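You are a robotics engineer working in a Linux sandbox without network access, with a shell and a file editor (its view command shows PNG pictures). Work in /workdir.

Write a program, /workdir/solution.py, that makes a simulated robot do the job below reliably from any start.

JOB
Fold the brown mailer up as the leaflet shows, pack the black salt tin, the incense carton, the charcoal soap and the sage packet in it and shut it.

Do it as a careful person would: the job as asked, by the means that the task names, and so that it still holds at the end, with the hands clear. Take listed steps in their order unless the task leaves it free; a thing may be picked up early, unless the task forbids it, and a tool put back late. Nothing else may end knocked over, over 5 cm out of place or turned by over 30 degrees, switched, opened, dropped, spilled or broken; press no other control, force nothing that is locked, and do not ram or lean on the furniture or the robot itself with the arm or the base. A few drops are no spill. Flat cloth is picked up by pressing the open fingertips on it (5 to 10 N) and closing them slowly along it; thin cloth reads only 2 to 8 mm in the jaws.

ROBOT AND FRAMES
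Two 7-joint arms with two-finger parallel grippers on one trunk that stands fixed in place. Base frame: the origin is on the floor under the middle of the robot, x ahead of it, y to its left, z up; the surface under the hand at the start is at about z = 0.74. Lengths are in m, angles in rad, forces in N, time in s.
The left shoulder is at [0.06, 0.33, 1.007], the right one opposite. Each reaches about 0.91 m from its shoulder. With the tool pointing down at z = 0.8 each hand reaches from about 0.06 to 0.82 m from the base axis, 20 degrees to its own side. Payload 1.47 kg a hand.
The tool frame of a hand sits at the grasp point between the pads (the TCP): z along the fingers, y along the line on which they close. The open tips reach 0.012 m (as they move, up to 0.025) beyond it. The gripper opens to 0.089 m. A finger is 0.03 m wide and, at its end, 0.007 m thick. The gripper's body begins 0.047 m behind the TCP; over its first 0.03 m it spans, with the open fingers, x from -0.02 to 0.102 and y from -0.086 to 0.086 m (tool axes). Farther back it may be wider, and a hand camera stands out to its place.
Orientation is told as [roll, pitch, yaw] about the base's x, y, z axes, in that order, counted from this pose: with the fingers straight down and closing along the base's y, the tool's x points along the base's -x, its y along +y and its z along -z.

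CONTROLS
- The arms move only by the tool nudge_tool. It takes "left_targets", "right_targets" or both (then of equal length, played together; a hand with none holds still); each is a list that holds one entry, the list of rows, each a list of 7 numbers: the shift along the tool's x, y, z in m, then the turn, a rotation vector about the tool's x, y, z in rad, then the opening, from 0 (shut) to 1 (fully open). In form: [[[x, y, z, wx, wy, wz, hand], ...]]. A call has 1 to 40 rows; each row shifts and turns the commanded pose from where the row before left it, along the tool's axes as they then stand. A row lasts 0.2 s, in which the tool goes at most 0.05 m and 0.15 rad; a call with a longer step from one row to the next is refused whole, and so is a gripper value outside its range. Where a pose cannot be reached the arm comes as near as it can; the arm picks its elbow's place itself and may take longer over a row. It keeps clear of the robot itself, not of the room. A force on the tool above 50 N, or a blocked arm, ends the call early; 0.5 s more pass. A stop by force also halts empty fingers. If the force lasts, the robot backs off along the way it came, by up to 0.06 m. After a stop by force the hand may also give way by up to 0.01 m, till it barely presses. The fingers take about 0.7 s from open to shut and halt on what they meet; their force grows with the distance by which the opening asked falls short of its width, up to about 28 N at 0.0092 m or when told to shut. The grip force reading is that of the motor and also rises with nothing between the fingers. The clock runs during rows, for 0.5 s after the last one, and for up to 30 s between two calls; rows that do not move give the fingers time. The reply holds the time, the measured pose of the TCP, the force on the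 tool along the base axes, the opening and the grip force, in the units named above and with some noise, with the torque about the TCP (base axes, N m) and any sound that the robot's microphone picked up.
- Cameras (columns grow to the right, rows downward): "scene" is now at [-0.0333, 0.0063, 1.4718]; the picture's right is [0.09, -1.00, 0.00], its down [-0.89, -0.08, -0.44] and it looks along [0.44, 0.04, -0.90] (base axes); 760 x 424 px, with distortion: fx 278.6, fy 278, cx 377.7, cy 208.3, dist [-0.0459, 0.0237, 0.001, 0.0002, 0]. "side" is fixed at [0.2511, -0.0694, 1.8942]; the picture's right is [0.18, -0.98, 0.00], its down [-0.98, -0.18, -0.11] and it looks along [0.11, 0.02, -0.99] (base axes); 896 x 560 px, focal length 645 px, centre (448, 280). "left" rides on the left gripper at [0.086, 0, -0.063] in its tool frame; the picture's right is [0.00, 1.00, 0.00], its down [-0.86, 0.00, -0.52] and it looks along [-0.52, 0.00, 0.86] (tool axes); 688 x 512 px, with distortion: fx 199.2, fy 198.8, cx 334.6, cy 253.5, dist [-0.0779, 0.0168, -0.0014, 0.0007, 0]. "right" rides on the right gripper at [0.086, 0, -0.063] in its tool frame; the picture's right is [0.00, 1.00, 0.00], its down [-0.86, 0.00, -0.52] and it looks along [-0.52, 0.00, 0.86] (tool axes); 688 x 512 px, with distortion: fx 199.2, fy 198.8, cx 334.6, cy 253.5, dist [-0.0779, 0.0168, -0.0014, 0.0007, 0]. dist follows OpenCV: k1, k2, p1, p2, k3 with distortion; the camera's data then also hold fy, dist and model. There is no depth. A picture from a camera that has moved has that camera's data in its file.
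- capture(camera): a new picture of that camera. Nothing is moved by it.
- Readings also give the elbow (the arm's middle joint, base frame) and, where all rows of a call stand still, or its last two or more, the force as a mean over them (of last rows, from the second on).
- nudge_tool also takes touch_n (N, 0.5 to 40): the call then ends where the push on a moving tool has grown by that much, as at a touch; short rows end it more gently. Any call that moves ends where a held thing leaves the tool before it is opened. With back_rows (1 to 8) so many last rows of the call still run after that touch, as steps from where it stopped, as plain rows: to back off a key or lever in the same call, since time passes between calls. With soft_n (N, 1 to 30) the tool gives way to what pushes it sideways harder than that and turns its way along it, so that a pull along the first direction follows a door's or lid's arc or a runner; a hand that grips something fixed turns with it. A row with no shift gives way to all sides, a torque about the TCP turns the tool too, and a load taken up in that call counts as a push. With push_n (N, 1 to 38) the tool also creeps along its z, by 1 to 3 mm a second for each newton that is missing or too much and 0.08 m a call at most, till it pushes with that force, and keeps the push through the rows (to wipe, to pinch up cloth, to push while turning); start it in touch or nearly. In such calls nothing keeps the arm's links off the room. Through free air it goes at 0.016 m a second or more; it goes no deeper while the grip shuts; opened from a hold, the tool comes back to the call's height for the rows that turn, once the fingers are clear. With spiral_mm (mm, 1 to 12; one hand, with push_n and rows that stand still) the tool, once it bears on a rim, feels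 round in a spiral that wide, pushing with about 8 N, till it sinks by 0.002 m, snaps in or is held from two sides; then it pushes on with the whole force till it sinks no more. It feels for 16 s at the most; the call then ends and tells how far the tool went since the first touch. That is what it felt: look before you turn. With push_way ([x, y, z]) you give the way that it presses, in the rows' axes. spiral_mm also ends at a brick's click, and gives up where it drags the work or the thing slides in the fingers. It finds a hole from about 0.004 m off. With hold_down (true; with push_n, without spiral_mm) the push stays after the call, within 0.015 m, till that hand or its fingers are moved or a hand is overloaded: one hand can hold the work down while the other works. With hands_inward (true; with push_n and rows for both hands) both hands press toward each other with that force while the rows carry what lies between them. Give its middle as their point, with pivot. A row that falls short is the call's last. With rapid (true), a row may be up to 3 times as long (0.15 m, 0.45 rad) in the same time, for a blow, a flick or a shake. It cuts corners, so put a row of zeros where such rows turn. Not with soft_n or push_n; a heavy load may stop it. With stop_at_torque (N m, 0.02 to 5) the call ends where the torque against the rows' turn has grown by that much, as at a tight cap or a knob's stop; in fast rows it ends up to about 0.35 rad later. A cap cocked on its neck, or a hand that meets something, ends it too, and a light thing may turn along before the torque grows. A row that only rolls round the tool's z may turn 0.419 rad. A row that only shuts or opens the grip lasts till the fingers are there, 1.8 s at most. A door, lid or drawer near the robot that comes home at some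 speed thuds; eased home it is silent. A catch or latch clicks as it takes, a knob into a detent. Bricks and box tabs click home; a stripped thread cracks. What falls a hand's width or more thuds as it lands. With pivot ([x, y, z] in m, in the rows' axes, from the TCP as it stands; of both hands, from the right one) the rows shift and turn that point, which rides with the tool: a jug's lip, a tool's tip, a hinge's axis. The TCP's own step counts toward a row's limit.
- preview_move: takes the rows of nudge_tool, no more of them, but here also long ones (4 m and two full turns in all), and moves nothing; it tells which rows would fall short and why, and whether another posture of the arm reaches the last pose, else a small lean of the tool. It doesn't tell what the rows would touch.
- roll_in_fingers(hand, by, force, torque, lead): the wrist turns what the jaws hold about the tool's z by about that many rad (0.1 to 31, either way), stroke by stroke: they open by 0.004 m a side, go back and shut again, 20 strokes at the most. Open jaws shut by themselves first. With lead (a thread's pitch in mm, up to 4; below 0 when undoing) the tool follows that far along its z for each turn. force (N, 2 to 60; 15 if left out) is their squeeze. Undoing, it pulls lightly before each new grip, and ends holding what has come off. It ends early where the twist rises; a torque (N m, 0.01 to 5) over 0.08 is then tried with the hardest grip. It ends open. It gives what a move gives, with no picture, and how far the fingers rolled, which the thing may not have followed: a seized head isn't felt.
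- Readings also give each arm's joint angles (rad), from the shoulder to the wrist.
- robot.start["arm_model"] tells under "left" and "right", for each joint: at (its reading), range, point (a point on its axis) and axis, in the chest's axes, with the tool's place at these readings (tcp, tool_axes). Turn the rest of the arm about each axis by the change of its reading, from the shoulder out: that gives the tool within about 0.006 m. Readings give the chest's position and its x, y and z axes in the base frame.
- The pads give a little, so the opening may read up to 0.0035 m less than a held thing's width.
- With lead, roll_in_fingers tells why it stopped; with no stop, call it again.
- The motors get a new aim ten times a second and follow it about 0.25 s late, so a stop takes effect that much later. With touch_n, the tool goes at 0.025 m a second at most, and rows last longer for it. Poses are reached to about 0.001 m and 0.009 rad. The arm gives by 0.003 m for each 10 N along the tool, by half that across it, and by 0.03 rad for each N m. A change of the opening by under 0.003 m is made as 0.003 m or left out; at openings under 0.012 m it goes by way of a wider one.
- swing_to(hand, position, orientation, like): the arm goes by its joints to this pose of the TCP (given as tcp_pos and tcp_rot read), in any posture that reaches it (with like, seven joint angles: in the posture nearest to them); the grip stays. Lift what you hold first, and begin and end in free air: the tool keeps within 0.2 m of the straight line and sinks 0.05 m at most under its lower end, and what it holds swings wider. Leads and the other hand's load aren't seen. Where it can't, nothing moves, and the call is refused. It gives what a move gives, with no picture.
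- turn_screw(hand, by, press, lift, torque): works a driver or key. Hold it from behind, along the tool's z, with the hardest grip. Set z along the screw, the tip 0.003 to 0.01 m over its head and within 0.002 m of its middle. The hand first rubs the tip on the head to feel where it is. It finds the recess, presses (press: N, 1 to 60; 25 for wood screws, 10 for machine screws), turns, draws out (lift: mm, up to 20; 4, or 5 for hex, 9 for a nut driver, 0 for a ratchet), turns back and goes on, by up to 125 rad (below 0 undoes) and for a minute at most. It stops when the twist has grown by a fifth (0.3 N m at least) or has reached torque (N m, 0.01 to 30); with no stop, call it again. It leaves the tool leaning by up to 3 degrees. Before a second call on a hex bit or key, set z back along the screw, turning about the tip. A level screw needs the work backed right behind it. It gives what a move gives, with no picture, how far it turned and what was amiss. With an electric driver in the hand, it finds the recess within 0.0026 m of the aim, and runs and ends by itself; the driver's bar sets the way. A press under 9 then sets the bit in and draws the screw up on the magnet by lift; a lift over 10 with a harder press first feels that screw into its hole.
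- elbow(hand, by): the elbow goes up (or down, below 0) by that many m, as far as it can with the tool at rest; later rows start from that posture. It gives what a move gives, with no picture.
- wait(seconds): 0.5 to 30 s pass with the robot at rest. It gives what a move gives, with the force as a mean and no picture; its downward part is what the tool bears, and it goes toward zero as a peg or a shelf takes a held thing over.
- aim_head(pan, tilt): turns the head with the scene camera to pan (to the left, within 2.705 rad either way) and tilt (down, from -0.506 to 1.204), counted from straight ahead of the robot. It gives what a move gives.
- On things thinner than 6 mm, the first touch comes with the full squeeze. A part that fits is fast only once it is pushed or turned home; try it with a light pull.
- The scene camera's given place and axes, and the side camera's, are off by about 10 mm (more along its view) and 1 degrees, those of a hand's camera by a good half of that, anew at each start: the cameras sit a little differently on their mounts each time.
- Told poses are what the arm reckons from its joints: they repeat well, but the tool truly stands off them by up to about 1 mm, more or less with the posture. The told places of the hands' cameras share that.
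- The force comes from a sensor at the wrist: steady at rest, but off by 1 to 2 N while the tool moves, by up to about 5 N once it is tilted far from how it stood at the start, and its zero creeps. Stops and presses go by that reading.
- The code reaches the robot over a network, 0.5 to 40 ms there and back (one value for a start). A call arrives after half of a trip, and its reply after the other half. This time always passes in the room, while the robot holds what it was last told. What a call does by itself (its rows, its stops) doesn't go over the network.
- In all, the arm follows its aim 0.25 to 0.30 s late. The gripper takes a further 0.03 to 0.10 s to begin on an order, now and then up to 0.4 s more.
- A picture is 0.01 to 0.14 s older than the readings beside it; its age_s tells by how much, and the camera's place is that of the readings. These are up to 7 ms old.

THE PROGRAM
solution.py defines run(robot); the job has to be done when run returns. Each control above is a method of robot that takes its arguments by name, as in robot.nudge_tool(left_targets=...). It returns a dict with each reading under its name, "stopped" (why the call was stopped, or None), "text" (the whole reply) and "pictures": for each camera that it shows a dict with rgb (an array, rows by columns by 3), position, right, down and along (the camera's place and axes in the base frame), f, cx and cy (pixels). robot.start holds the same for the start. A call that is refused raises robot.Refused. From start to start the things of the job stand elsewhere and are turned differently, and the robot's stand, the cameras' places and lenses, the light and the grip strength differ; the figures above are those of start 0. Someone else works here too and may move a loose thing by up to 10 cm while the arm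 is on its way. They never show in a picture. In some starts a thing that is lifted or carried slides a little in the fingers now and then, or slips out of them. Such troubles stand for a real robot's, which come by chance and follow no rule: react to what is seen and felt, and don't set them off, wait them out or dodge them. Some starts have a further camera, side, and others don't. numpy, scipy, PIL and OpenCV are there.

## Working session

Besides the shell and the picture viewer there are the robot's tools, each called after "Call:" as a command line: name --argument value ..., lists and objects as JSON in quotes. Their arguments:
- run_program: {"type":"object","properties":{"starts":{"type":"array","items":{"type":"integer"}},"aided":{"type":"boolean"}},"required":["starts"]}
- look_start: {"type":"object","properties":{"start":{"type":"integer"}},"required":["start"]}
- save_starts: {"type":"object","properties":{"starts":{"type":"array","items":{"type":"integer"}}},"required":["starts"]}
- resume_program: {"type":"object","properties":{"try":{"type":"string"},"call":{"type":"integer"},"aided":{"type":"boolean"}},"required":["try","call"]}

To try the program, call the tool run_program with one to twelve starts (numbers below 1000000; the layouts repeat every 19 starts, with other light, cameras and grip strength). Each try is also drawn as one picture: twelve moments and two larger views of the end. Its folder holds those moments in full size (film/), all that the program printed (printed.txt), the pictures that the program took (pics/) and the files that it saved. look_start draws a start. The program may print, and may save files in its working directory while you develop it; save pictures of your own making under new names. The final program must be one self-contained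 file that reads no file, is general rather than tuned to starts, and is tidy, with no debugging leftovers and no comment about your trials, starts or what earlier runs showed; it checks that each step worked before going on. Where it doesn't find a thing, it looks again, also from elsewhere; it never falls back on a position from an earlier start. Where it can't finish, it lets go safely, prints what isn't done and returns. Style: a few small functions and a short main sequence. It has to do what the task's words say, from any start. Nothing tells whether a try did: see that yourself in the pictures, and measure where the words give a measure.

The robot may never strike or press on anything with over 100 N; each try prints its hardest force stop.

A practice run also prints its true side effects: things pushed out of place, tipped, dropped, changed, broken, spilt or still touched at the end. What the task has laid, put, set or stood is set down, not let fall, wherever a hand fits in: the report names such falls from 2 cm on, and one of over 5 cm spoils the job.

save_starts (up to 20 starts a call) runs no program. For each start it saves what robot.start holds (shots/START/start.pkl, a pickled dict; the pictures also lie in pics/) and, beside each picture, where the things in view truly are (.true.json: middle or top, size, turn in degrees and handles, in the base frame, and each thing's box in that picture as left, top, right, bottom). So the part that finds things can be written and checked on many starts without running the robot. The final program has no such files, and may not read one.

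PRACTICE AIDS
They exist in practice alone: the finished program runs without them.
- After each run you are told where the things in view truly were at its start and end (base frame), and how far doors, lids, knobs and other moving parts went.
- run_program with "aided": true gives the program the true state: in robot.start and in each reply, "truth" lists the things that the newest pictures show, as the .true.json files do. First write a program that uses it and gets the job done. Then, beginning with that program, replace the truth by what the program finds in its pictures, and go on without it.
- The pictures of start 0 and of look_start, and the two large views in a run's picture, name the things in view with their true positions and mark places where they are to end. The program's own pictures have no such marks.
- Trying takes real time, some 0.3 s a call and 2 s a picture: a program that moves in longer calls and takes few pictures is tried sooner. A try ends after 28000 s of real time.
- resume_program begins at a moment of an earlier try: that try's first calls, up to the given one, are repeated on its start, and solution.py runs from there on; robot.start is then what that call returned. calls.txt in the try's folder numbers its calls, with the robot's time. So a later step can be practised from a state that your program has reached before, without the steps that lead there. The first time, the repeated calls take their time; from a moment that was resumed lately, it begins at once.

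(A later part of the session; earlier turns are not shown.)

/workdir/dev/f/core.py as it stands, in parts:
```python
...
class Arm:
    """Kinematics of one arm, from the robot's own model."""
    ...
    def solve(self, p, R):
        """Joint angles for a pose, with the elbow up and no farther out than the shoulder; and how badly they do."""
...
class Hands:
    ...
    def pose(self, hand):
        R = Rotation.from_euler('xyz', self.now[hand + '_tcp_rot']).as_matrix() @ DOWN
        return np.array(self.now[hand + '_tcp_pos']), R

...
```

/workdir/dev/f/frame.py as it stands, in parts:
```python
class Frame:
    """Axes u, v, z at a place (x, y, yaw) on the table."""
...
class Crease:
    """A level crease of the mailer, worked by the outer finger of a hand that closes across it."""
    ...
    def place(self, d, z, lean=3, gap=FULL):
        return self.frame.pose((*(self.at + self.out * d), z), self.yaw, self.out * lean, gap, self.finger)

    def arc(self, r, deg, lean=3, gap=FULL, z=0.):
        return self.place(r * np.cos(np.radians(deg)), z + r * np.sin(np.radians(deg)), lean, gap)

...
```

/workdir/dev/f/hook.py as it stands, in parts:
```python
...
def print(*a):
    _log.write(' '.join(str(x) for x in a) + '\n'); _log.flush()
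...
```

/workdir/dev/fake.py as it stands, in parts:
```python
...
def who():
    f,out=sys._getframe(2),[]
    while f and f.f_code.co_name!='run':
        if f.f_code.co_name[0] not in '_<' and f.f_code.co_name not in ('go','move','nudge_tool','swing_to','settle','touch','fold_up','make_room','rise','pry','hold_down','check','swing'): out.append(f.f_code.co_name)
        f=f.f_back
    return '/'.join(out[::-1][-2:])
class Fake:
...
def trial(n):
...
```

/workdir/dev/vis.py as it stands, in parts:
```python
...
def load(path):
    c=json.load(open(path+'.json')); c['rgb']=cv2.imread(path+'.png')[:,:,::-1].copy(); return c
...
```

```bash
cd /workdir; cat dev/f/fold.py dev/f/shut.py dev/f/hook.py dev/f/cheat.py
```

```text
def hold(b, hand, M, u, v, lean=(0, 0), gap=0., over=.05, yaw=None):
    """Hold the mailer down on the table at a flat spot."""
    def at(z):
        return M.pose((u, v, z), OUT[hand] if yaw is None else yaw, lean, gap)

    b.move(hand, [at(over)])
    b.settle(hand, at(.025))
    b.move(hand, [at(.012)])
    b.hold_down(hand, 35)
    M.look()


def pry_once(b, hand, c, length, top, push, gap=.04):
    """Press a pad on the edge of a flat flap and lift it by friction; True if it held."""
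    lean = np.degrees(.0042 / gap)
    b.move(hand, [c.place(length + .01, .04, lean, gap)])
    b.settle(hand, c.place(length + .01, .008, lean, gap))
    b.touch(hand, (0, 0, -.02))
    z = c.tip(b.pose(hand), gap)[1]
    out, r, dz = c.frame.R @ np.r_[c.out, 0], length, 0
    for _ in range(8):
        b.move(hand, [c.place(r, z + dz, lean, gap)] * 3, step=.004)
        force, lifted = b.force(hand), c.tip(b.pose(hand), gap)[1] - z
        if abs(push - force @ out) < .15 * push and lifted < .0004:
            break
        r -= np.clip(push - force @ out, -5, 5) * .0007
        dz -= lifted if lifted > .0002 else -.0003 * max(0, force[2] - 1)
    for deg in np.linspace(0, top, int(top / 6) + 1)[1:]:
        b.move(hand, [c.arc(r, deg, lean, gap, z + dz)] * 3, step=.004)
        felt = b.force(hand) @ (out * np.cos(np.radians(deg)) + vec(0, 0, np.sin(np.radians(deg))))
        if felt < .25 * push:
            break
        r -= np.clip(push - felt, -2, 2) * .0007
    b.move(hand, [c.arc(r + .002, deg * .6, lean, gap, z + dz), c.arc(length + .012, deg / 3, lean, gap, z)], step=.005)
    return felt >= .25 * push


def pry(b, hand, c, length, top, push):
    if not any(pry_once(b, hand, c, length, top, push) for _ in range(4)):
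        raise Stuck('a flap would not lift')


def sweep(c, table, first, last, z=.001):
    """Poses along a table of (angle, radius, lean) about a crease."""
    deg, r, lean = np.array(table).T
    return [c.arc(np.interp(t, deg, r), t, np.interp(t, deg, lean), FULL, z) for t in np.linspace(first, last, int(abs(last - first) / 5) + 1)]


def front_wall(b, M):
    b.swing('left', M.pose((-.13, .02, .15), -90, (0, 0), FULL))
    hold(b, 'right', M, .018, -.045, (20, 0))
    pry(b, 'left', Crease(M, (-.0563, -.03), (-1, 0), -90), .0632, 40, 11.5)
    M.look({'front': 15})
    c = Crease(M, (-.0563, .068), (-1, 0), -90)
    b.move('left', [c.place(.08, .02, 12)])
    b.settle('left', c.place(.075, .004, 12))
    table = [(0, .057, 12), (20, .054, 12), (45, .048, 12), (70, .045, 12), (160, .045, 12)]
    b.move('left', sweep(c, table, 0, 0, .003), step=.005)
    b.move('left', sweep(c, table, 0, 146, .003) + sweep(c, table, 146, 146, .003) * 15 + sweep(c, table, 146, 65, .003), step=.01)
    home(b, 'left', M)
    M.look({'front': 81, 'left front ear': -6, 'right front ear': -6})


def back_wall(b, M):
    b.rise('right', TABLE + .05)
    hold(b, 'right', M, .15, -.005, (-15, 0))
    b.move('left', [M.pose((.27, .13, .08), -90, (0, 0), .04)])
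    pry(b, 'left', Crease(M, (.229, .025), (1, 0), -90), .056, 32, 11.5)
    M.angles['tuck'] = 10
    b.rise('right', TABLE + .05)
    b.move('right', [M.pose((.09, -.02, .04), 90, (0, 0), .05), M.pose((.02, -.12, .04), 90, (0, -8), .05)])
    hold(b, 'right', M, 0, -.19, (0, -8), .05, over=.04)
    c = Crease(M, (.0563, 0), (1, 0), -90)
    b.move('left', [c.place(.24, .03, 6)])
    b.settle('left', c.place(.24, .002, 6))
    table = [(0, .224, 6), (10, .222, 8), (30, .218, 15), (50, .213, 15), (80, .201, 12), (110, .199, 5), (180, .199, 5)]
    b.move('left', sweep(c, table, 0, 0), step=.005)
    b.move('left', sweep(c, table, 0, 149) + sweep(c, table, 149, 149) * 25 + sweep(c, table, 149, 72), step=.02)
    home(b, 'left', M, over=.28)
    M.look({'back': 81, 'lid': 1, 'left back ear': -3, 'right back ear': -3})


def back_ear(b, hand, M):
    """Reach in from the side, under the lid's wing, and draw the ear round with the far finger."""
    s = SIDE[hand]
    way = [M.pose((u, s * v, z), OUT[hand], (back, s * out), .025, s) for u, v, z, back, out in (
        (.07, .2, .1, -12, 35), (.086, .175, .045, -12, 35), (.086, .135, .021, -12, 35), (.056, .135, .021, -12, 35), (.04, .13, .02, -12, 32),
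        (.028, .118, .019, -10, 20), (.022, .102, .017, -10, 8), (.021, .088, .016, -10, 0), (.023, .077, .016, -10, -3), (.0305, .069, .016, -10, -3))]
    b.move(hand, way[:1])
    b.settle(hand, way[1])
    b.move(hand, way[2:] + way[-1:] * 12 + way[-2:-6:-1], step=.008)
    b.move(hand, [M.pose((.02, s * .15, .03), OUT[hand], (-10, s * 20), .025, s), M.pose((0, s * .18, .1), OUT[hand], (-5, s * 10), .025, s)])
    home(b, hand, M)
    M.look({hand + ' back ear': 83})


def front_ear(b, hand, M):
    """Push the ear round with shut fingers, low down so that the wall isn't tipped over."""
    s = SIDE[hand]

    def at(deg, z=.011):
        r, a = np.interp(deg, (-40, 0), (.05, .04)), np.radians(deg)
        return M.pose((r * np.sin(a) - .063, s * (.0898 + r * np.cos(a)), z), s * 25,
                      (np.interp(deg, (30, 70), (-8, 0)), s * np.interp(deg, (0, 45), (0, 12))))

    b.swing(hand, at(-40, .18))
    b.settle(hand, at(-40, .07))
    b.move(hand, [at(t) for t in [*range(-40, 121, 8), *[121] * 12, *range(115, 30, -8)]], step=.012)
    home(b, hand, M)
    M.look({hand + ' front ear': 83})


def side_up(b, hand, M):
    """Raise a side wall, with the other hand on the mailer's floor."""
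    s, other = SIDE[hand], OTHER[hand]

    def at(d, z):
        return M.pose((-.025, s * (.0932 + d), z), 180, (np.interp(d, (0, .1), (-8, 0)), s * 12))

    home(b, other, M, -s * 40, over=.17)
    b.move(other, [M.pose((-.01, -s * .05, .17))])
    hold(b, other, M, -.003, -s * .03, over=.1, yaw=0)
    b.swing(hand, M.pose((-.02, s * .26, .17), 180, (0, 0), .04))
    pry(b, hand, Crease(M, (-.012, s * .1564), (0, s), 180), .0693, 55, 6)
    b.move(hand, [at(.16, .03)])
    b.settle(hand, at(.142, .004))
    way = [at(d, z) for d, z in ((.128, .004), (.122, .013), (.114, .024), (.1, .04), (.08, .06), (.055, .08), (.03, .092), (.005, .098), (-.02, .097))]
    b.move(hand, way + way[-1:] * 10, step=.008)
    b.move(hand, [at(d, z) for d, z in ((.005, .098), (.05, .085), (.12, .06), (.13, .16))], step=.01)
    home(b, hand, M)
    home(b, other, M, over=.17)
    M.look({hand + ' wall': 46, hand + ' rim': 25, hand + ' lining': 0})


def hold_ears(b, hand, M, push=11):
    """Draw the front and back walls upright by the slanted ends of the ears on this side, and keep them so."""
    def at(deg, dz, v=.091):
        a = np.radians(deg)
        return M.pose((0, SIDE[hand] * v, .0665 * np.cos(a) + dz), OUT[hand], (-2, 0), 2 * (.0503 - .0665 * np.sin(a)))

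    b.move(hand, [at(18, .1, .07), at(18, .03, .07), at(18, .02)])
    b.settle(hand, at(18, .014))
    b.touch(hand, (0, 0, -.025), 3)
    dz = b.pose(hand)[0][2] - at(18, 0)[0][2]
    for deg in (18, 18, 22, 26, 30, 34, 38, 41):
        dz -= np.clip(push - b.force(hand)[2], -5, 6) * .0004
        b.move(hand, [at(deg, dz)] * 3)
    b.move(hand, [b.here(hand)] * 6, push_n=14, hold_down=True)
    M.look({'front': 88, 'back': 88})


def roll_in(b, hand, M):
    """Draw a side wall's lining over the ears, pinch it down into the box and press till its tabs click."""
    s = SIDE[hand]

    def at(d, z, gap, yaw=0):
        return M.pose((-.008, s * (.0932 + d), z), s * yaw, (0, 0), gap, -s)

    b.swing(hand, at(.135, .18, .03, 40))
    b.settle(hand, at(.135, .06, .03, 40))
    b.move(hand, [at(.08, .082, .03, 30), at(.04, .102, .035, 15)], step=.01)
    b.clicks = 0
    b.move(hand, [at(d, z, gap) for d, z, gap in (
        (.01, .112, .04), (-.015, .112, .04), (-.03, .104, .045), (-.038, .09, .045), (-.038, .076, .045), (-.036, .062, .044),
        (-.036, .05, .04), (-.036, .037, .039), (-.032, .022, .035), (-.027, .011, .03))], step=.004)
    b.move(hand, [at(.0015 - g, .008 + .15 * g, g) for g in np.arange(.026, .008, -.001)])
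    b.move(hand, [at(-.008, .009, .008)] * 4 + [at(-.0115, .009, .016)] + [at(-.0185, .009, .03)] * 4)
    b.rise(hand, TABLE + .11)
    b.settle(hand, at(-.004, .08, 0))
    b.hold_down(hand, 20)
    if not b.clicks:
        raise Stuck(f'the {hand} wall did not lock')
    M.angles.update({name: 90 for name in ('front', 'back', *(f'{hand} {p}' for p in ('wall', 'rim', 'lining', 'front ear', 'back ear')))})


def fold_up(b, M):
    for hand in HANDS:
        home(b, hand, M)
    front_wall(b, M)
    back_wall(b, M)
    back_ear(b, 'left', M)
    front_ear(b, 'left', M)
    home(b, 'right', M)
    hold(b, 'left', M, 0, .19, (0, 8), .05, over=.04)
    back_ear(b, 'right', M)
    front_ear(b, 'right', M)
    home(b, 'left', M)
    for hand in HANDS:
        side_up(b, hand, M)
    hold_ears(b, 'right', M)
    roll_in(b, 'left', M)
    home(b, 'right', M, over=.17)
    M.look()
    roll_in(b, 'right', M)
    for hand in HANDS:
        home(b, hand, M, over=.17)
    M.look()


def hold_wall(b, hand, M):
    def at(z):
        return M.pose((-.03, SIDE[hand] * .09, z), SIDE[hand] * 5, (-8, 0))

    home(b, hand, M, SIDE[hand] * 40)
    b.move(hand, [at(.12)])
    b.settle(hand, at(.08))
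    b.hold_down(hand, 35)
    M.look()


def fold_wing(b, hand, M):
    """Push a wing of the upright lid round, a little farther each time, till it stays square to the lid."""
    s, name = SIDE[hand], hand + ' wing'

    def at(deg, z=.122):
        a, r = np.radians(deg), np.interp(deg, (0, 60), (.045, .042))
        give = np.interp(deg, (-30, 0, 30, 90, 150), (0, .008, .008, 0, -.007))
        return M.pose((.0563 - give - r * np.sin(a), s * (.082 + r * np.cos(a)), z), OUT[hand], (np.interp(deg, (20, 130), (0, -18)), s * 45))

    hold_wall(b, OTHER[hand], M)
    b.swing(hand, at(-40, .22))
    b.settle(hand, at(-40))
    b.move(hand, [at(t) for t in np.arange(-40, 45, 8)], step=.012)
    for last in (126, 132, 138, 144):
        if b.move(hand, [at(t) for t in [*np.linspace(45, last, 14), *[last] * 12, *np.linspace(last, 45, 10)]], step=.012, touch_n=16):
            raise Stuck(f'the {name} is caught')
        M.look({name: last - 45})
        if M.angles[name] > 85:
            break
    b.move(hand, [at(45, .2)])
    for hand in HANDS:
        home(b, hand, M)
    M.look()


def tuck_pose(M, lid, tuck, press=.002):
    """The pose that holds the lid and its tuck flap at these angles: on the flap's edge at first, then on its face."""
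    def on_flap(down, out):
        a, c = np.radians(lid), np.radians(lid + tuck)
        return vec(.0563 - .1095 * np.sin(a) - down * np.sin(c) + out * np.cos(c), .0647 + .1095 * np.cos(a) + down * np.cos(c) + out * np.sin(c))

    lean = np.interp(lid + tuck, (100, 150), (0, -10))
    if lid + tuck <= 90:
        u, z = on_flap(.056, .0015) + (.0017, -press)
    else:
        u, z = on_flap(.04, .0015 - press) + .0143 * vec(-np.cos(np.radians(lean)), np.sin(np.radians(lean)))
    return M.pose((u, 0, z), 0, (lean, 0), .03)


def back_stop(b, M):
    """Set the left fingertips behind the box, so that it can't be pushed away."""
    def at(u, v, z):
        return M.pose((u, v, z), 175, (30, 22))

    b.swing('left', at(.09, .22, .15))
    b.move('left', [at(.095, .17, .05)])
    b.settle('left', at(.09, 0, .035))
    b.move('left', [at(.071, 0, .035)], step=.01)
    return [at(.09, 0, .035), at(.095, .17, .05), at(.09, .22, .15)]


def shut(b, M):
    """Fold the tuck flap, ease the lid's crease, lead the flap in behind the front wall and press the lid home."""
    way_out = back_stop(b, M)
    M.look()
    b.swing('right', M.pose((-.03, -.2, .27), -20, (0, 0), .03))
    b.settle('right', tuck_pose(M, 1, 10, -.02))
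    b.move('right', [tuck_pose(M, 1, 10, -.005)])
    b.touch('right', (0, 0, -.012), 4)
    way = [(1, 10), (3, 75), (50, 80), (69, 82), (53, 86), (54, 104), (59, 106), (64, 110), (68, 109)]
    for p, q in zip(way, way[1:]):
        if b.move('right', [tuck_pose(M, *x) for x in np.linspace(p, q, 10)], step=.008, touch_n=25):
            raise Stuck('the lid is caught')
    b.move('right', [b.here('right', M.R @ vec(-.01, 0, .002))], step=.003)
    M.look({'lid': 66, 'tuck': 105})
    if M.angles['lid'] < 58:
        raise Stuck('the tuck flap did not go in')
    b.move('right', [M.pose((-.085, 0, .14), 0, (-10, 0), .03), M.pose((-.03, 0, .14), 0, (0, 0), .03)])
    b.move('right', [M.pose((-.035, 0, z), 0, (0, 0), .03) for z in (.1, .061)], touch_n=12)
    b.move('left', way_out)
    for hand in HANDS:
        home(b, hand, M, over=.17)
    M.look({'lid': 90, 'tuck': 90})

import json, time, pickle, sys
np.set_printoptions(suppress=True, precision=3, linewidth=200)
_log = open('log.txt', 'w'); _shots = open('shots.pk', 'wb'); _calls = open('calls.pk', 'wb')
def print(*a):
    _log.write(' '.join(str(x) for x in a) + '\n'); _log.flush()
TH, STATE = {}, {'n': 0, 'shots': 0, 'step': ''}
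def _who():
    f, out = sys._getframe(2), []
    while f and f.f_code.co_name != 'run':
        if f.f_code.co_name[0] not in '_<' and f.f_code.co_name not in ('go', 'move', 'view', 'look', 'call'): out.append(f.f_code.co_name)
        f = f.f_back
    return '/'.join(out[::-1][-3:])
def _name(n): return {'front wall': 'front', 'back wall': 'back', 'tuck flap': 'tuck'}.get(n, n).replace('outer wall', 'wall').replace('wall top', 'rim').replace('inner wall', 'lining').replace('lid wing', 'wing')
class Loud:
    def __init__(self, robot): self.robot, self.start = robot, robot.start
    def __getattr__(self, name):
        def call(**k):
            STATE['n'] += 1
            r = getattr(self.robot, name)(**k)
            if name == 'capture':
                p = dict(r['pictures'][k['camera']]); rgb = p.pop('rgb'); T = {t['name']: t for t in r.get('truth') or []}; TH.update(T); STATE.setdefault('fresh', {}).update(T)
                pickle.dump(dict(tag=_who(), hand=k['camera'], pic=p, png=cv2.imencode('.png', rgb)[1], truth=r.get('truth'), n=STATE['n'], now=STATE.get('now'),
                                 mount=STATE['b'].mount.get(k['camera'], np.zeros(6)).copy()), _shots); _shots.flush(); STATE['shots'] += 1
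            elif 'chest axes' in r['text']:
                STATE['now'] = {k: v for k, v in r.items() if k.startswith(('left', 'right', 'time'))}
                pickle.dump(dict(n=STATE['n'], who=_who(), call=name, args=k, **STATE['now']), _calls); _calls.flush()
                for e in r['text'].split('chest axes')[1].split('\n')[1:]:
                    if not e.startswith(('head pan', 'stops so')) and 'changed by as much' not in e and not ('touch_n' in k and 'touch' in e and 'touch' in _who()) and 'push_n' not in k or 'click' in e:
                        print('  #%d %s: %s' % (STATE['n'], _who(), e[:150]))
            return r
        return call
_init = Hands.__init__
def _hands(self, robot):
    STATE['b'] = self; _init(self, Loud(robot))
Hands.__init__ = _hands
_go = Hands.go
def _loud_go(self, *a, **k):
    r = _go(self, *a, **k)
    if r and 'limit' in self.now['stopped']: raise RuntimeError(self.now['stopped'])
    for h in HANDS:
        if k.get(h) and 'rise' not in _who() and 'settle' not in _who():
            e = 1000 * (self.pose(h)[0] - self.aim[h][0])
            if np.abs(e).max() > 6 and np.abs(self.force(h)).max() < 3: print('  SHORT', STATE['n'], _who(), h, self.pose(h)[0], np.round(e, 1), self.now[h + '_joint angles'])
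    return r
Hands.go = _loud_go
def true_state(T):
    A = {_name(n[13:]): t['now'] for n, t in T.items() if 'now' in t}; m = T.get('brown mailer')
    return m and vec(*m['centre'][:2], (m['yaw'] + 270) % 360 - 180), A
def _short(n): return ''.join(w[0] for w in n.split()) if ' ' in n and n.split()[1] != 'wing' else n[0] + 'g' if ' ' in n else n
CHEAT = False
_look = Mailer.look
def _loud_look(self, *a, **k):
    STATE['fresh'] = {}; before = (self.place.copy(), dict(self.angles)); r = _look(self, *a, **k); n = STATE['n']
    if CHEAT and TH:
        for cam in ('side', 'scene'):
            if cam in self.b.robot.start['pictures'] or cam == 'scene' and 'brown mailer' not in STATE['fresh']:
                self.b.robot.capture(camera=cam); break
    p, A = true_state(STATE['fresh'])
    pickle.dump(dict(look=n, who=_who(), before=before, args=a, place=self.place.copy(), angles=dict(self.angles), true=(p, A), mount={h: m.copy() for h, m in self.b.mount.items()}), _calls); _calls.flush()
    e = None if p is None else (self.place - p + (0, 0, 180)) % (1e9, 1e9, 360) - (0, 0, 180) if 0 else np.r_[(self.place - p)[:2] * 1e3, (self.place[2] - p[2] + 180) % 360 - 180]
    changed = [k for k in sorted(A) if abs(A[k] - before[1].get(k, 0)) > 3 or abs(A[k] - self.angles.get(k, 0)) > 4]
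    print(n, _who(), self.place if e is None else 'e' + str(np.round(e, 1)), ' '.join('%s=%.0f/%.0f' % (_short(k), A[k], self.angles.get(k, 0)) for k in changed))
    if CHEAT:
        if e is not None and (np.abs(e[:2]).max() > 2.5 or abs(e[2]) > 1.3): self.place = p; print('    cheat')
        self.angles.update({k: v for k, v in A.items() if k in self.angles or abs(v) > 2})
    return r
Mailer.look = _loud_look
_find = Room.find
def _loud_find(self, good, *a, **k):
    r = _find(self, good, *a, **k); t = TH.get(good.name)
    if t and r is not None:
        print(STATE['n'], 'find', good.name, 'e', np.round(np.r_[(r[:2] - t['centre'][:2]) * 1e3, 0 if good.round else (r[2] - t['yaw'] + (0 if 'sage' in good.name else 90)) % 180 - 90], 1))
    else: print(STATE['n'], 'find', good.name, r)
    return r
Room.find = _loud_find
def _noted(name):
    f = globals()[name]
    def _w(*a, **k):
        r = f(*a, **k); b = STATE['b']
        if name == 'calibrate': p = true_state(TH)[0]; print(STATE['n'], 'calibrate', r, p is not None and np.round((r - p) * (1e3, 1e3, 1), 1), [np.round(m * (1e3, 1e3, 1e3, 57, 57, 57), 1) for m in b.mount.values()])
        if name == 'pick': print(STATE['n'], 'pick', a[2].name, a[3], r, b.now[a[3] + '_opening'], b.now[a[3] + '_gripper_force'])
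        if name == 'slide': print(STATE['n'], 'slide', a[1], a[2][0], a[2][-1])
        if name == 'pry_once' and not r: print(STATE['n'], 'pry slipped')
        if name == 'work_place': print('work', r, 'desk', a[0].desk, 'stand', a[0].stand)
        return r
    globals()[name] = _w
for _n in ('calibrate', 'pick', 'slide', 'pry_once', 'work_place'): _noted(_n)
CHEAT = True
```

```bash
cd /workdir; cat dev/fake.py; cat dev/py
```

```text
import pickle, sys, numpy as np, box
src=''.join(open('/workdir/dev/f/%s.py'%f).read() for f in 'core frame see room mailer pack fold shut main'.split())
exec(compile(src,'sol','exec'))
np.set_printoptions(suppress=True,precision=2,linewidth=200)
L=pickle.load(open('/workdir/tmp/layouts.pkl','rb'))
_G={}
def cloud(p,R,g):
    k=round(g,2)
    if k not in _G: _G[k]=np.vstack([v[::7] for v in box.gripper(min(k,FULL)).values()])
    return _G[k]@R.T+p
def who():
    f,out=sys._getframe(2),[]
    while f and f.f_code.co_name!='run':
        if f.f_code.co_name[0] not in '_<' and f.f_code.co_name not in ('go','move','nudge_tool','swing_to','settle','touch','fold_up','make_room','rise','pry','hold_down','check','swing'): out.append(f.f_code.co_name)
        f=f.f_back
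    return '/'.join(out[::-1][-2:])
class Fake:
    class Refused(Exception): pass
    def __init__(s,n):
        s.start=pickle.load(open('/workdir/shots/%d/start.pkl'%n,'rb')); s.A={h:Arm(s.start['arm_model'][h],np.array(s.start['chest position'])) for h in HANDS}
        s.q={h:np.array(s.start[h+'_joint angles']) for h in HANDS}; s.g={h:FULL for h in HANDS}; s.aim={h:s.A[h].forward(s.q[h])[:2] for h in HANDS}; s.worst={}; s.low=[]; s.t=0; s.n=0
    def note(s,k,v,h):
        key=(k,who()+':'+h[0]); s.worst[key]=min(s.worst.get(key,9),v)
    def check(s,h):
        p,R,J,pts=s.A[h].forward(s.q[h]); X=cloud(p,R,s.g[h]); q=s.q[h]
        s.note('room',s.room.free(X).min(),h); s.note('elbow',.615-np.abs(pts[3:6,1]-s.room.desk[1]).max()-.08,h)
        m=np.minimum(q-s.A[h].range[:,0],s.A[h].range[:,1]-q); s.note('j%d'%(m.argmin()+1),m.min(),h); s.note('ik',-np.linalg.norm(p-s.aim[h][0]),h)
        o=OTHER[h]; Y=cloud(*s.A[o].forward(s.q[o])[:2],s.g[o])
        if np.linalg.norm(p-Y[0])<.35: s.note('hands',cKDTree(Y).query(X)[0].min(),h)
        lo=X[X[:,2]<TABLE+.028]; w=who()
        if len(lo) and not any(k in w for k in('pick','set_down','park','pack')):
            if s.M is not None and 'slide' not in w: s.low.append((lo[::3]-s.M.point(0,0,0))@s.M.R)
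            for g in s.room.goods:
                if g.place is not None: s.note('goods',apart(lo,placed(along(g.outline,.01)[0],g.place)).min(),h)
    def reply(s,stopped=None):
        s.n+=1; r={'stopped':stopped,'heard':'click'}
        for h in HANDS:
            p,R=s.A[h].forward(s.q[h])[:2]; z=p[2]+R[2,2]*reach(s.g[h])-TABLE
            r.update({h+'_tcp_pos':p,h+'_tcp_rot':Rotation.from_matrix(R@DOWN).as_euler('xyz'),h+'_force':[0,0,max(0,(.003-z)*2400)],h+'_opening':s.g[h],h+'_joint angles':s.q[h],h+'_gripper_force':7})
        return r
    def nudge_tool(s,touch_n=None,**k):
        T={h:k[h+'_targets'][0] for h in HANDS if h+'_targets' in k}; s.t+=.5
        for i in range(len(list(T.values())[0])):
            s.t+=.2
            for h,rows in T.items():
                r=np.array(rows[i]); assert np.linalg.norm(r[:3])<=.05 and np.linalg.norm(r[3:6])<=.15,(who(),r)
                p,R=s.aim[h]; P,Q=s.aim[h]=p+R@r[:3],R@turned(r[3:6]); s.g[h]=r[6]*FULL
                if np.abs(r[:6]).max()<1e-7: continue
                for _ in range(3):
                    a,B,J,pts=s.A[h].forward(s.q[h]); s.q[h]=s.q[h]+J.T@np.linalg.solve(J@J.T+1e-5*np.eye(6),np.r_[P-a,rotvec(Q@B.T)])
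                s.check(h)
        if touch_n:
            for h in T:
                p,R=s.aim[h]; z=p[2]+R[2,2]*reach(s.g[h])-TABLE
                if z<.002:
                    P=p+(0,0,.002-z); s.aim[h]=P,R
                    for _ in range(3):
                        a,B,J,pts=s.A[h].forward(s.q[h]); s.q[h]=s.q[h]+J.T@np.linalg.solve(J@J.T+1e-5*np.eye(6),np.r_[P-a,rotvec(R@B.T)])
                    if h==list(T)[-1]: return s.reply('touch')
        return s.reply()
    def swing_to(s,hand,position,orientation,like):
        q0=s.q[hand].copy(); s.t+=2
        for t in np.linspace(0,1,14)[1:]:
            s.q[hand]=q0+(np.array(like)-q0)*t; s.aim[hand]=s.A[hand].forward(s.q[hand])[:2]; s.check(hand)
        s.note('ik',-np.linalg.norm(s.aim[hand][0]-position),hand)
        return s.reply()
    def wait(s,seconds): return s.reply()
def trial(n):
    p,desk,stand,G=L[n]; F=Fake(n); F.M=None
    R=Room.__new__(Room); R.desk=desk.copy(); R.desk[0]=np.round((desk[0]-.29)/.05)*.05+.29; R.front=R.desk[0]-.29; R.stand=stand+(R.desk[0]-desk[0],0,0)*np.array([.5,0,0]); R.goods=goods(); F.room=R
    state={'p':p.copy()}; g=globals()
    Hands.view=lambda s,h:None
    def init(s,*a): s.__dict__=R.__dict__
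    Room.__init__=init
    Room.find=lambda s,good,*a,**k: G[good.name].copy() if good.place is None else good.place
    def look(s,e=(),*a,**k):
        s.angles.update(e); F.M=s
        if 'wing' in who(): s.angles.update({'left wing':88,'right wing':88})
    Mailer.look=look
    def search(v,a,pl,sp):
        if 'calibrate' not in who()+sys._getframe(1).f_code.co_name: state['p']=pl
        return state['p']
    g['search_mailer']=search; g['fit_mailer']=lambda v,p,a,*x,**k:(p,a,0,0)
    g['pry']=lambda *a:pry_once(*a)
    if 'patch' in g: patch(F)
    run(F)
    lim={'room':.012,'elbow':.01,'joint':.12,'ik':-.002,'goods':.015,'hands':.0015}
    print(n,'t %d n %d'%(F.t,F.n),' '.join('%s[%s]=%.0f'%(*k,v*1e3) for k,v in F.worst.items() if v<lim.get(k[0],.1)),flush=True)
    return F
if __name__=='__main__':
    for n in map(int,sys.argv[1:]): F=trial(n)
    pickle.dump(np.vstack(F.low),open('/workdir/tmp/low.pkl','wb'))
#!/bin/bash
PYTHONPATH=$PYTHONPATH:/workdir/dev exec python3 "$@"
```

View /workdir/start0/pics/000_side.png

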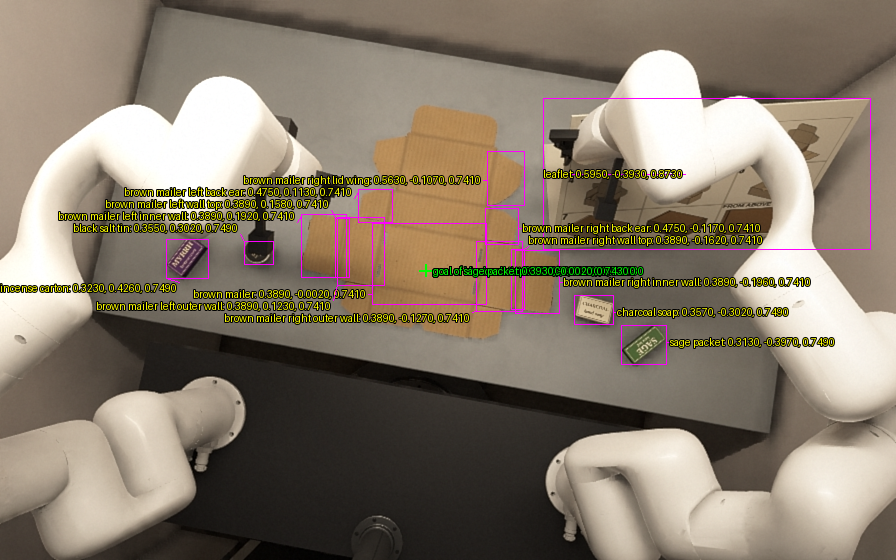

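```bash
cd /workdir; (dev/py dev/fake.py 0 1 2 3 4 5 6 7 8 9 > tmp/a.txt &) ; dev/py dev/fake.py 10 11 12 13 14 15 16 17 18 > tmp/b.txt; sleep 12; cat tmp/a.txt tmp/b.txt
```

```text
0 t 724 n 448 room[survey:r]=5 ik[front_wall:l]=-8 j7[front_wall/pry_once:l]=-350 j7[front_wall:l]=-433 j7[front_wall/home:l]=-151 j4[pack:l]=85
1 t 727 n 448 j7[front_ear:l]=55
2 t 741 n 460 j7[front_wall/pry_once:l]=-34
3 t 726 n 448 j7[front_wall/pry_once:l]=-35
4 t 725 n 448 
5 t 741 n 460 j7[front_wall/pry_once:l]=-24
6 t 707 n 436 j7[front_wall/pry_once:l]=-34 j4[pack/pick:r]=77
7 t 726 n 448 j7[front_ear:l]=55
8 t 726 n 448 j7[front_wall/pry_once:l]=-93 j7[front_wall:l]=95
9 t 726 n 448 j7[front_wall/pry_once:l]=-36
10 t 802 n 496 j7[front_wall/pry_once:l]=-34
11 t 743 n 460 j7[front_ear:l]=55
12 t 741 n 460 j7[front_ear:l]=56
13 t 727 n 448 j7[front_wall/pry_once:l]=-25
14 t 779 n 478 hands[park/pick:r]=1 hands[park:r]=1 elbow[home:l]=-128 j7[front_wall/pry_once:l]=-34
15 t 755 n 472 j7[front_wall/pry_once:l]=-40 ik[front_ear/home:r]=-9
16 t 772 n 478 j7[front_ear:l]=54
17 t 723 n 448 j7[front_wall/pry_once:l]=-41 ik[front_ear/home:r]=-9
18 t 737 n 454 j7[front_wall/pry_once:l]=-34
```

```bash
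cd /workdir; cat > tmp/t20.py <<'E'
import pickle, numpy as np
src=''.join(open('/workdir/dev/f/%s.py'%f).read() for f in 'core frame see'.split()); exec(src)
np.set_printoptions(suppress=True,precision=2,linewidth=200)
s=pickle.load(open('/workdir/shots/0/start.pkl','rb')); A=Arm(s['arm_model']['left'],np.array(s['chest position']))
print(A.range.T)
for y0 in (0,.03,.11):
  M=Frame((.39,y0,0))
  for nm,p in dict(pry=Crease(M, (-.0563, -.03), (-1, 0), -90).place(.07,0,6,.04),pry90=Crease(M, (-.0563, -.03), (-1, 0), 90).place(.07,0,6,.04),sw=Crease(M, (-.0563, .068), (-1, 0), -90).place(.075,0,12),sw2=Crease(M, (-.0563, .068), (-1, 0), -90).arc(.045,146,12),
     ear=M.pose((-.095,.128,.011),25,(-8,0)),ear2=M.pose((-.03,.07,.011),25,(0,12)),pk=M.pose((0,0,.02),0,(-15,0))).items():
    print(y0,nm,A.solve(*p[:2]))
E
python3 tmp/t20.py
```

```text
[[-3.05 -2.02 -3.05 -0.05 -3.05 -1.66 -3.05]
 [ 3.05  2.06  3.05  3.16  3.05  3.11  3.05]]
0 pry (array([ 1.09,  0.22, -0.05,  2.47, -0.2 ,  0.41,  2.79]), np.float64(7.30439542241633e-05))
0 pry90 (array([ 1.09,  0.22, -0.05,  2.47, -0.2 ,  0.41, -0.35]), np.float64(7.190595223924637e-05))
0 sw (array([ 1.23,  0.06, -0.41,  2.75, -0.59,  0.23,  2.96]), np.float64(0.01031715351928007))
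0 sw2 (array([ 0.75,  0.17, -0.1 ,  2.5 , -0.35,  0.33,  2.55]), np.float64(2.095347689939874e-05))
0 ear (array([ 0.7 , -0.14,  0.02,  2.9 , -0.32,  0.28, -1.68]), np.float64(1.7813976081888913e-05))
0 ear2 (array([ 0.5 ,  0.1 ,  0.19,  2.62,  0.47,  0.32, -2.46]), np.float64(9.781514479899775e-05))
0 pk (array([ 0.93,  0.24, -0.11,  2.41, -0.49,  0.36, -1.87]), np.float64(3.0120761735668428e-05))
0.03 pry (array([ 1.06,  0.15, -0.06,  2.56, -0.21,  0.38,  2.77]), np.float64(1.4894660093992472e-05))
0.03 pry90 (array([ 1.06,  0.15, -0.06,  2.56, -0.21,  0.38, -0.38]), np.float64(1.5396699308026857e-05))
0.03 sw (array([-0.71, -0.02,  1.46,  2.82, -0.63,  0.2 ,  2.92]), np.float64(0.007465517459765653))
0.03 sw2 (array([ 0.72,  0.12, -0.13,  2.56, -0.35,  0.3 ,  2.49]), np.float64(5.942430410760411e-05))
0.03 ear (array([ 0.64, -0.2 , -0.01,  2.97, -0.32,  0.27, -1.77]), np.float64(0.0015423295152112962))
0.03 ear2 (array([ 0.32,  0.06,  0.3 ,  2.67,  0.49,  0.33, -2.54]), np.float64(7.297597373715521e-05))
0.03 pk (array([ 0.91,  0.18, -0.14,  2.49, -0.51,  0.32, -1.9 ]), np.float64(5.793893121578567e-05))
0.11 pry (array([ 0.34, -0.01,  0.51,  2.79, -0.24,  0.3 ,  2.65]), np.float64(0.00016103208128201283))
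0.11 pry90 (array([ 0.33, -0.01,  0.52,  2.79, -0.24,  0.3 , -0.49]), np.float64(0.00016726815480902328))
0.11 sw (array([ 0.41, -0.14,  0.05,  3.  , -0.75,  0.13,  2.77]), np.float64(0.00411665477353987))
0.11 sw2 (array([ 0.96,  0.02, -0.56,  2.72, -0.32,  0.23,  2.27]), np.float64(9.613905818667279e-05))
0.11 ear (array([ 0.23, -0.38,  0.27,  3.13,  0.13,  0.26, -2.35]), np.float64(0.017055177526170768))
0.11 ear2 (array([ 0.66, -0.05, -0.25,  2.78,  0.53,  0.36, -2.78]), np.float64(7.58565186263891e-05))
0.11 pk (array([ 1.  ,  0.05, -0.42,  2.68, -0.57,  0.22, -2.01]), np.float64(8.637192243487762e-05))
```

```bash
cd /workdir; cat > tmp/t21.py <<'E'
import sys; sys.argv=sys.argv[:1]+sys.argv[1:]
import fake
from fake import *
oc=Fake.reply
def rep(s,stopped=None):
    w=who()
    if KEY in w: print(w, s.q[H], s.aim[H][0])
    return oc(s,stopped)
Fake.reply=rep
KEY,H=sys.argv[2],sys.argv[3]
trial(int(sys.argv[1]))
E
dev/py tmp/t21.py 9 front_wall left | uniq | head -60;  dev/py tmp/t21.py 0 front_wall left | uniq | head -6
```

```text
front_wall [ 0.36 -0.4   0.57  2.57  0.27  0.93  2.31] [0.26 0.05 0.9 ]
front_wall/hold [ 0.36 -0.4   0.57  2.57  0.27  0.93  2.31] [0.26 0.05 0.9 ]
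front_wall/pry_once [ 0.2   0.04  0.81  2.56 -0.24  0.51  2.78] [ 0.28 -0.    0.81]
front_wall/pry_once [ 0.22  0.18  0.75  2.55 -0.5   0.45  2.98] [ 0.28 -0.    0.77]
front_wall/pry_once [ 0.22  0.18  0.75  2.55 -0.5   0.45  2.98] [0.28 0.   0.77]
front_wall/pry_once [ 0.23  0.21  0.73  2.54 -0.56  0.43  3.03] [0.28 0.   0.77]
front_wall/pry_once [ 0.22  0.23  0.72  2.53 -0.57  0.44  3.01] [ 0.29 -0.    0.77]
front_wall/pry_once [ 0.22  0.23  0.71  2.52 -0.57  0.44  3.  ] [ 0.29 -0.    0.77]
front_wall/pry_once [ 0.22  0.24  0.71  2.51 -0.58  0.45  3.  ] [ 0.29 -0.    0.77]
front_wall/pry_once [ 0.21  0.24  0.71  2.5  -0.58  0.45  2.99] [ 0.3  -0.    0.77]
front_wall/pry_once [ 0.21  0.25  0.7   2.5  -0.58  0.45  2.99] [ 0.3  -0.    0.77]
front_wall/pry_once [ 0.21  0.25  0.7   2.49 -0.58  0.45  2.98] [ 0.31 -0.    0.77]
front_wall/pry_once [ 0.21  0.26  0.69  2.48 -0.59  0.46  2.98] [ 0.31 -0.    0.77]
front_wall/pry_once [ 0.2   0.27  0.69  2.48 -0.59  0.46  2.97] [ 0.31 -0.    0.77]
front_wall/pry_once [ 0.19  0.26  0.7   2.47 -0.57  0.47  2.95] [ 0.32 -0.    0.77]
front_wall/pry_once [ 0.22  0.2   0.74  2.55 -0.54  0.44  3.01] [ 0.28 -0.    0.77]
front_wall [ 0.1  -0.14  0.73  2.86 -0.26  0.25  2.66] [0.29 0.1  0.78]
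front_wall [-0.09 -0.03  0.84  2.83 -0.61  0.22  2.9 ] [0.3  0.1  0.77]
front_wall [-0.09 -0.03  0.84  2.83 -0.6   0.22  2.9 ] [0.3  0.1  0.77]
front_wall [-0.13  0.04  0.81  2.77 -0.73  0.24  2.95] [0.32 0.1  0.76]
front_wall [-0.1   0.15  0.67  2.54 -0.61  0.36  2.68] [0.41 0.1  0.79]
front_wall [-0.07 -0.09  0.78  2.72 -0.22  0.34  2.48] [0.36 0.1  0.81]
front_wall/home [ 0.05 -0.3   0.69  2.68  0.1   0.54  2.23] [0.36 0.1  0.86]
front_wall/home [ 0.12 -0.5   0.57  2.54  0.18  0.87  2.13] [0.36 0.1  0.95]
front_wall/home [ 0.04 -0.57  0.09  2.6   0.05  1.11  1.66] [0.36 0.29 0.95]
9 t 726 n 448 j7[front_wall/pry_once:l]=-36
front_wall [ 0.32 -0.51  0.76  2.59  0.42  0.98  2.34] [0.21 0.03 0.9 ]
front_wall/hold [ 0.32 -0.51  0.76  2.59  0.42  0.98  2.34] [0.21 0.03 0.9 ]
front_wall/pry_once [-0.12  0.04  1.27  2.57 -0.27  0.53  2.95] [ 0.23 -0.02  0.81]
front_wall/pry_once [-0.07  0.32  1.16  2.54 -0.78  0.56  3.32] [ 0.23 -0.02  0.77]
front_wall/pry_once [-0.07  0.32  1.16  2.53 -0.78  0.56  3.32] [ 0.23 -0.02  0.77]
front_wall/pry_once [-0.01  0.34  1.09  2.53 -0.82  0.55  3.35] [ 0.23 -0.02  0.77]
```

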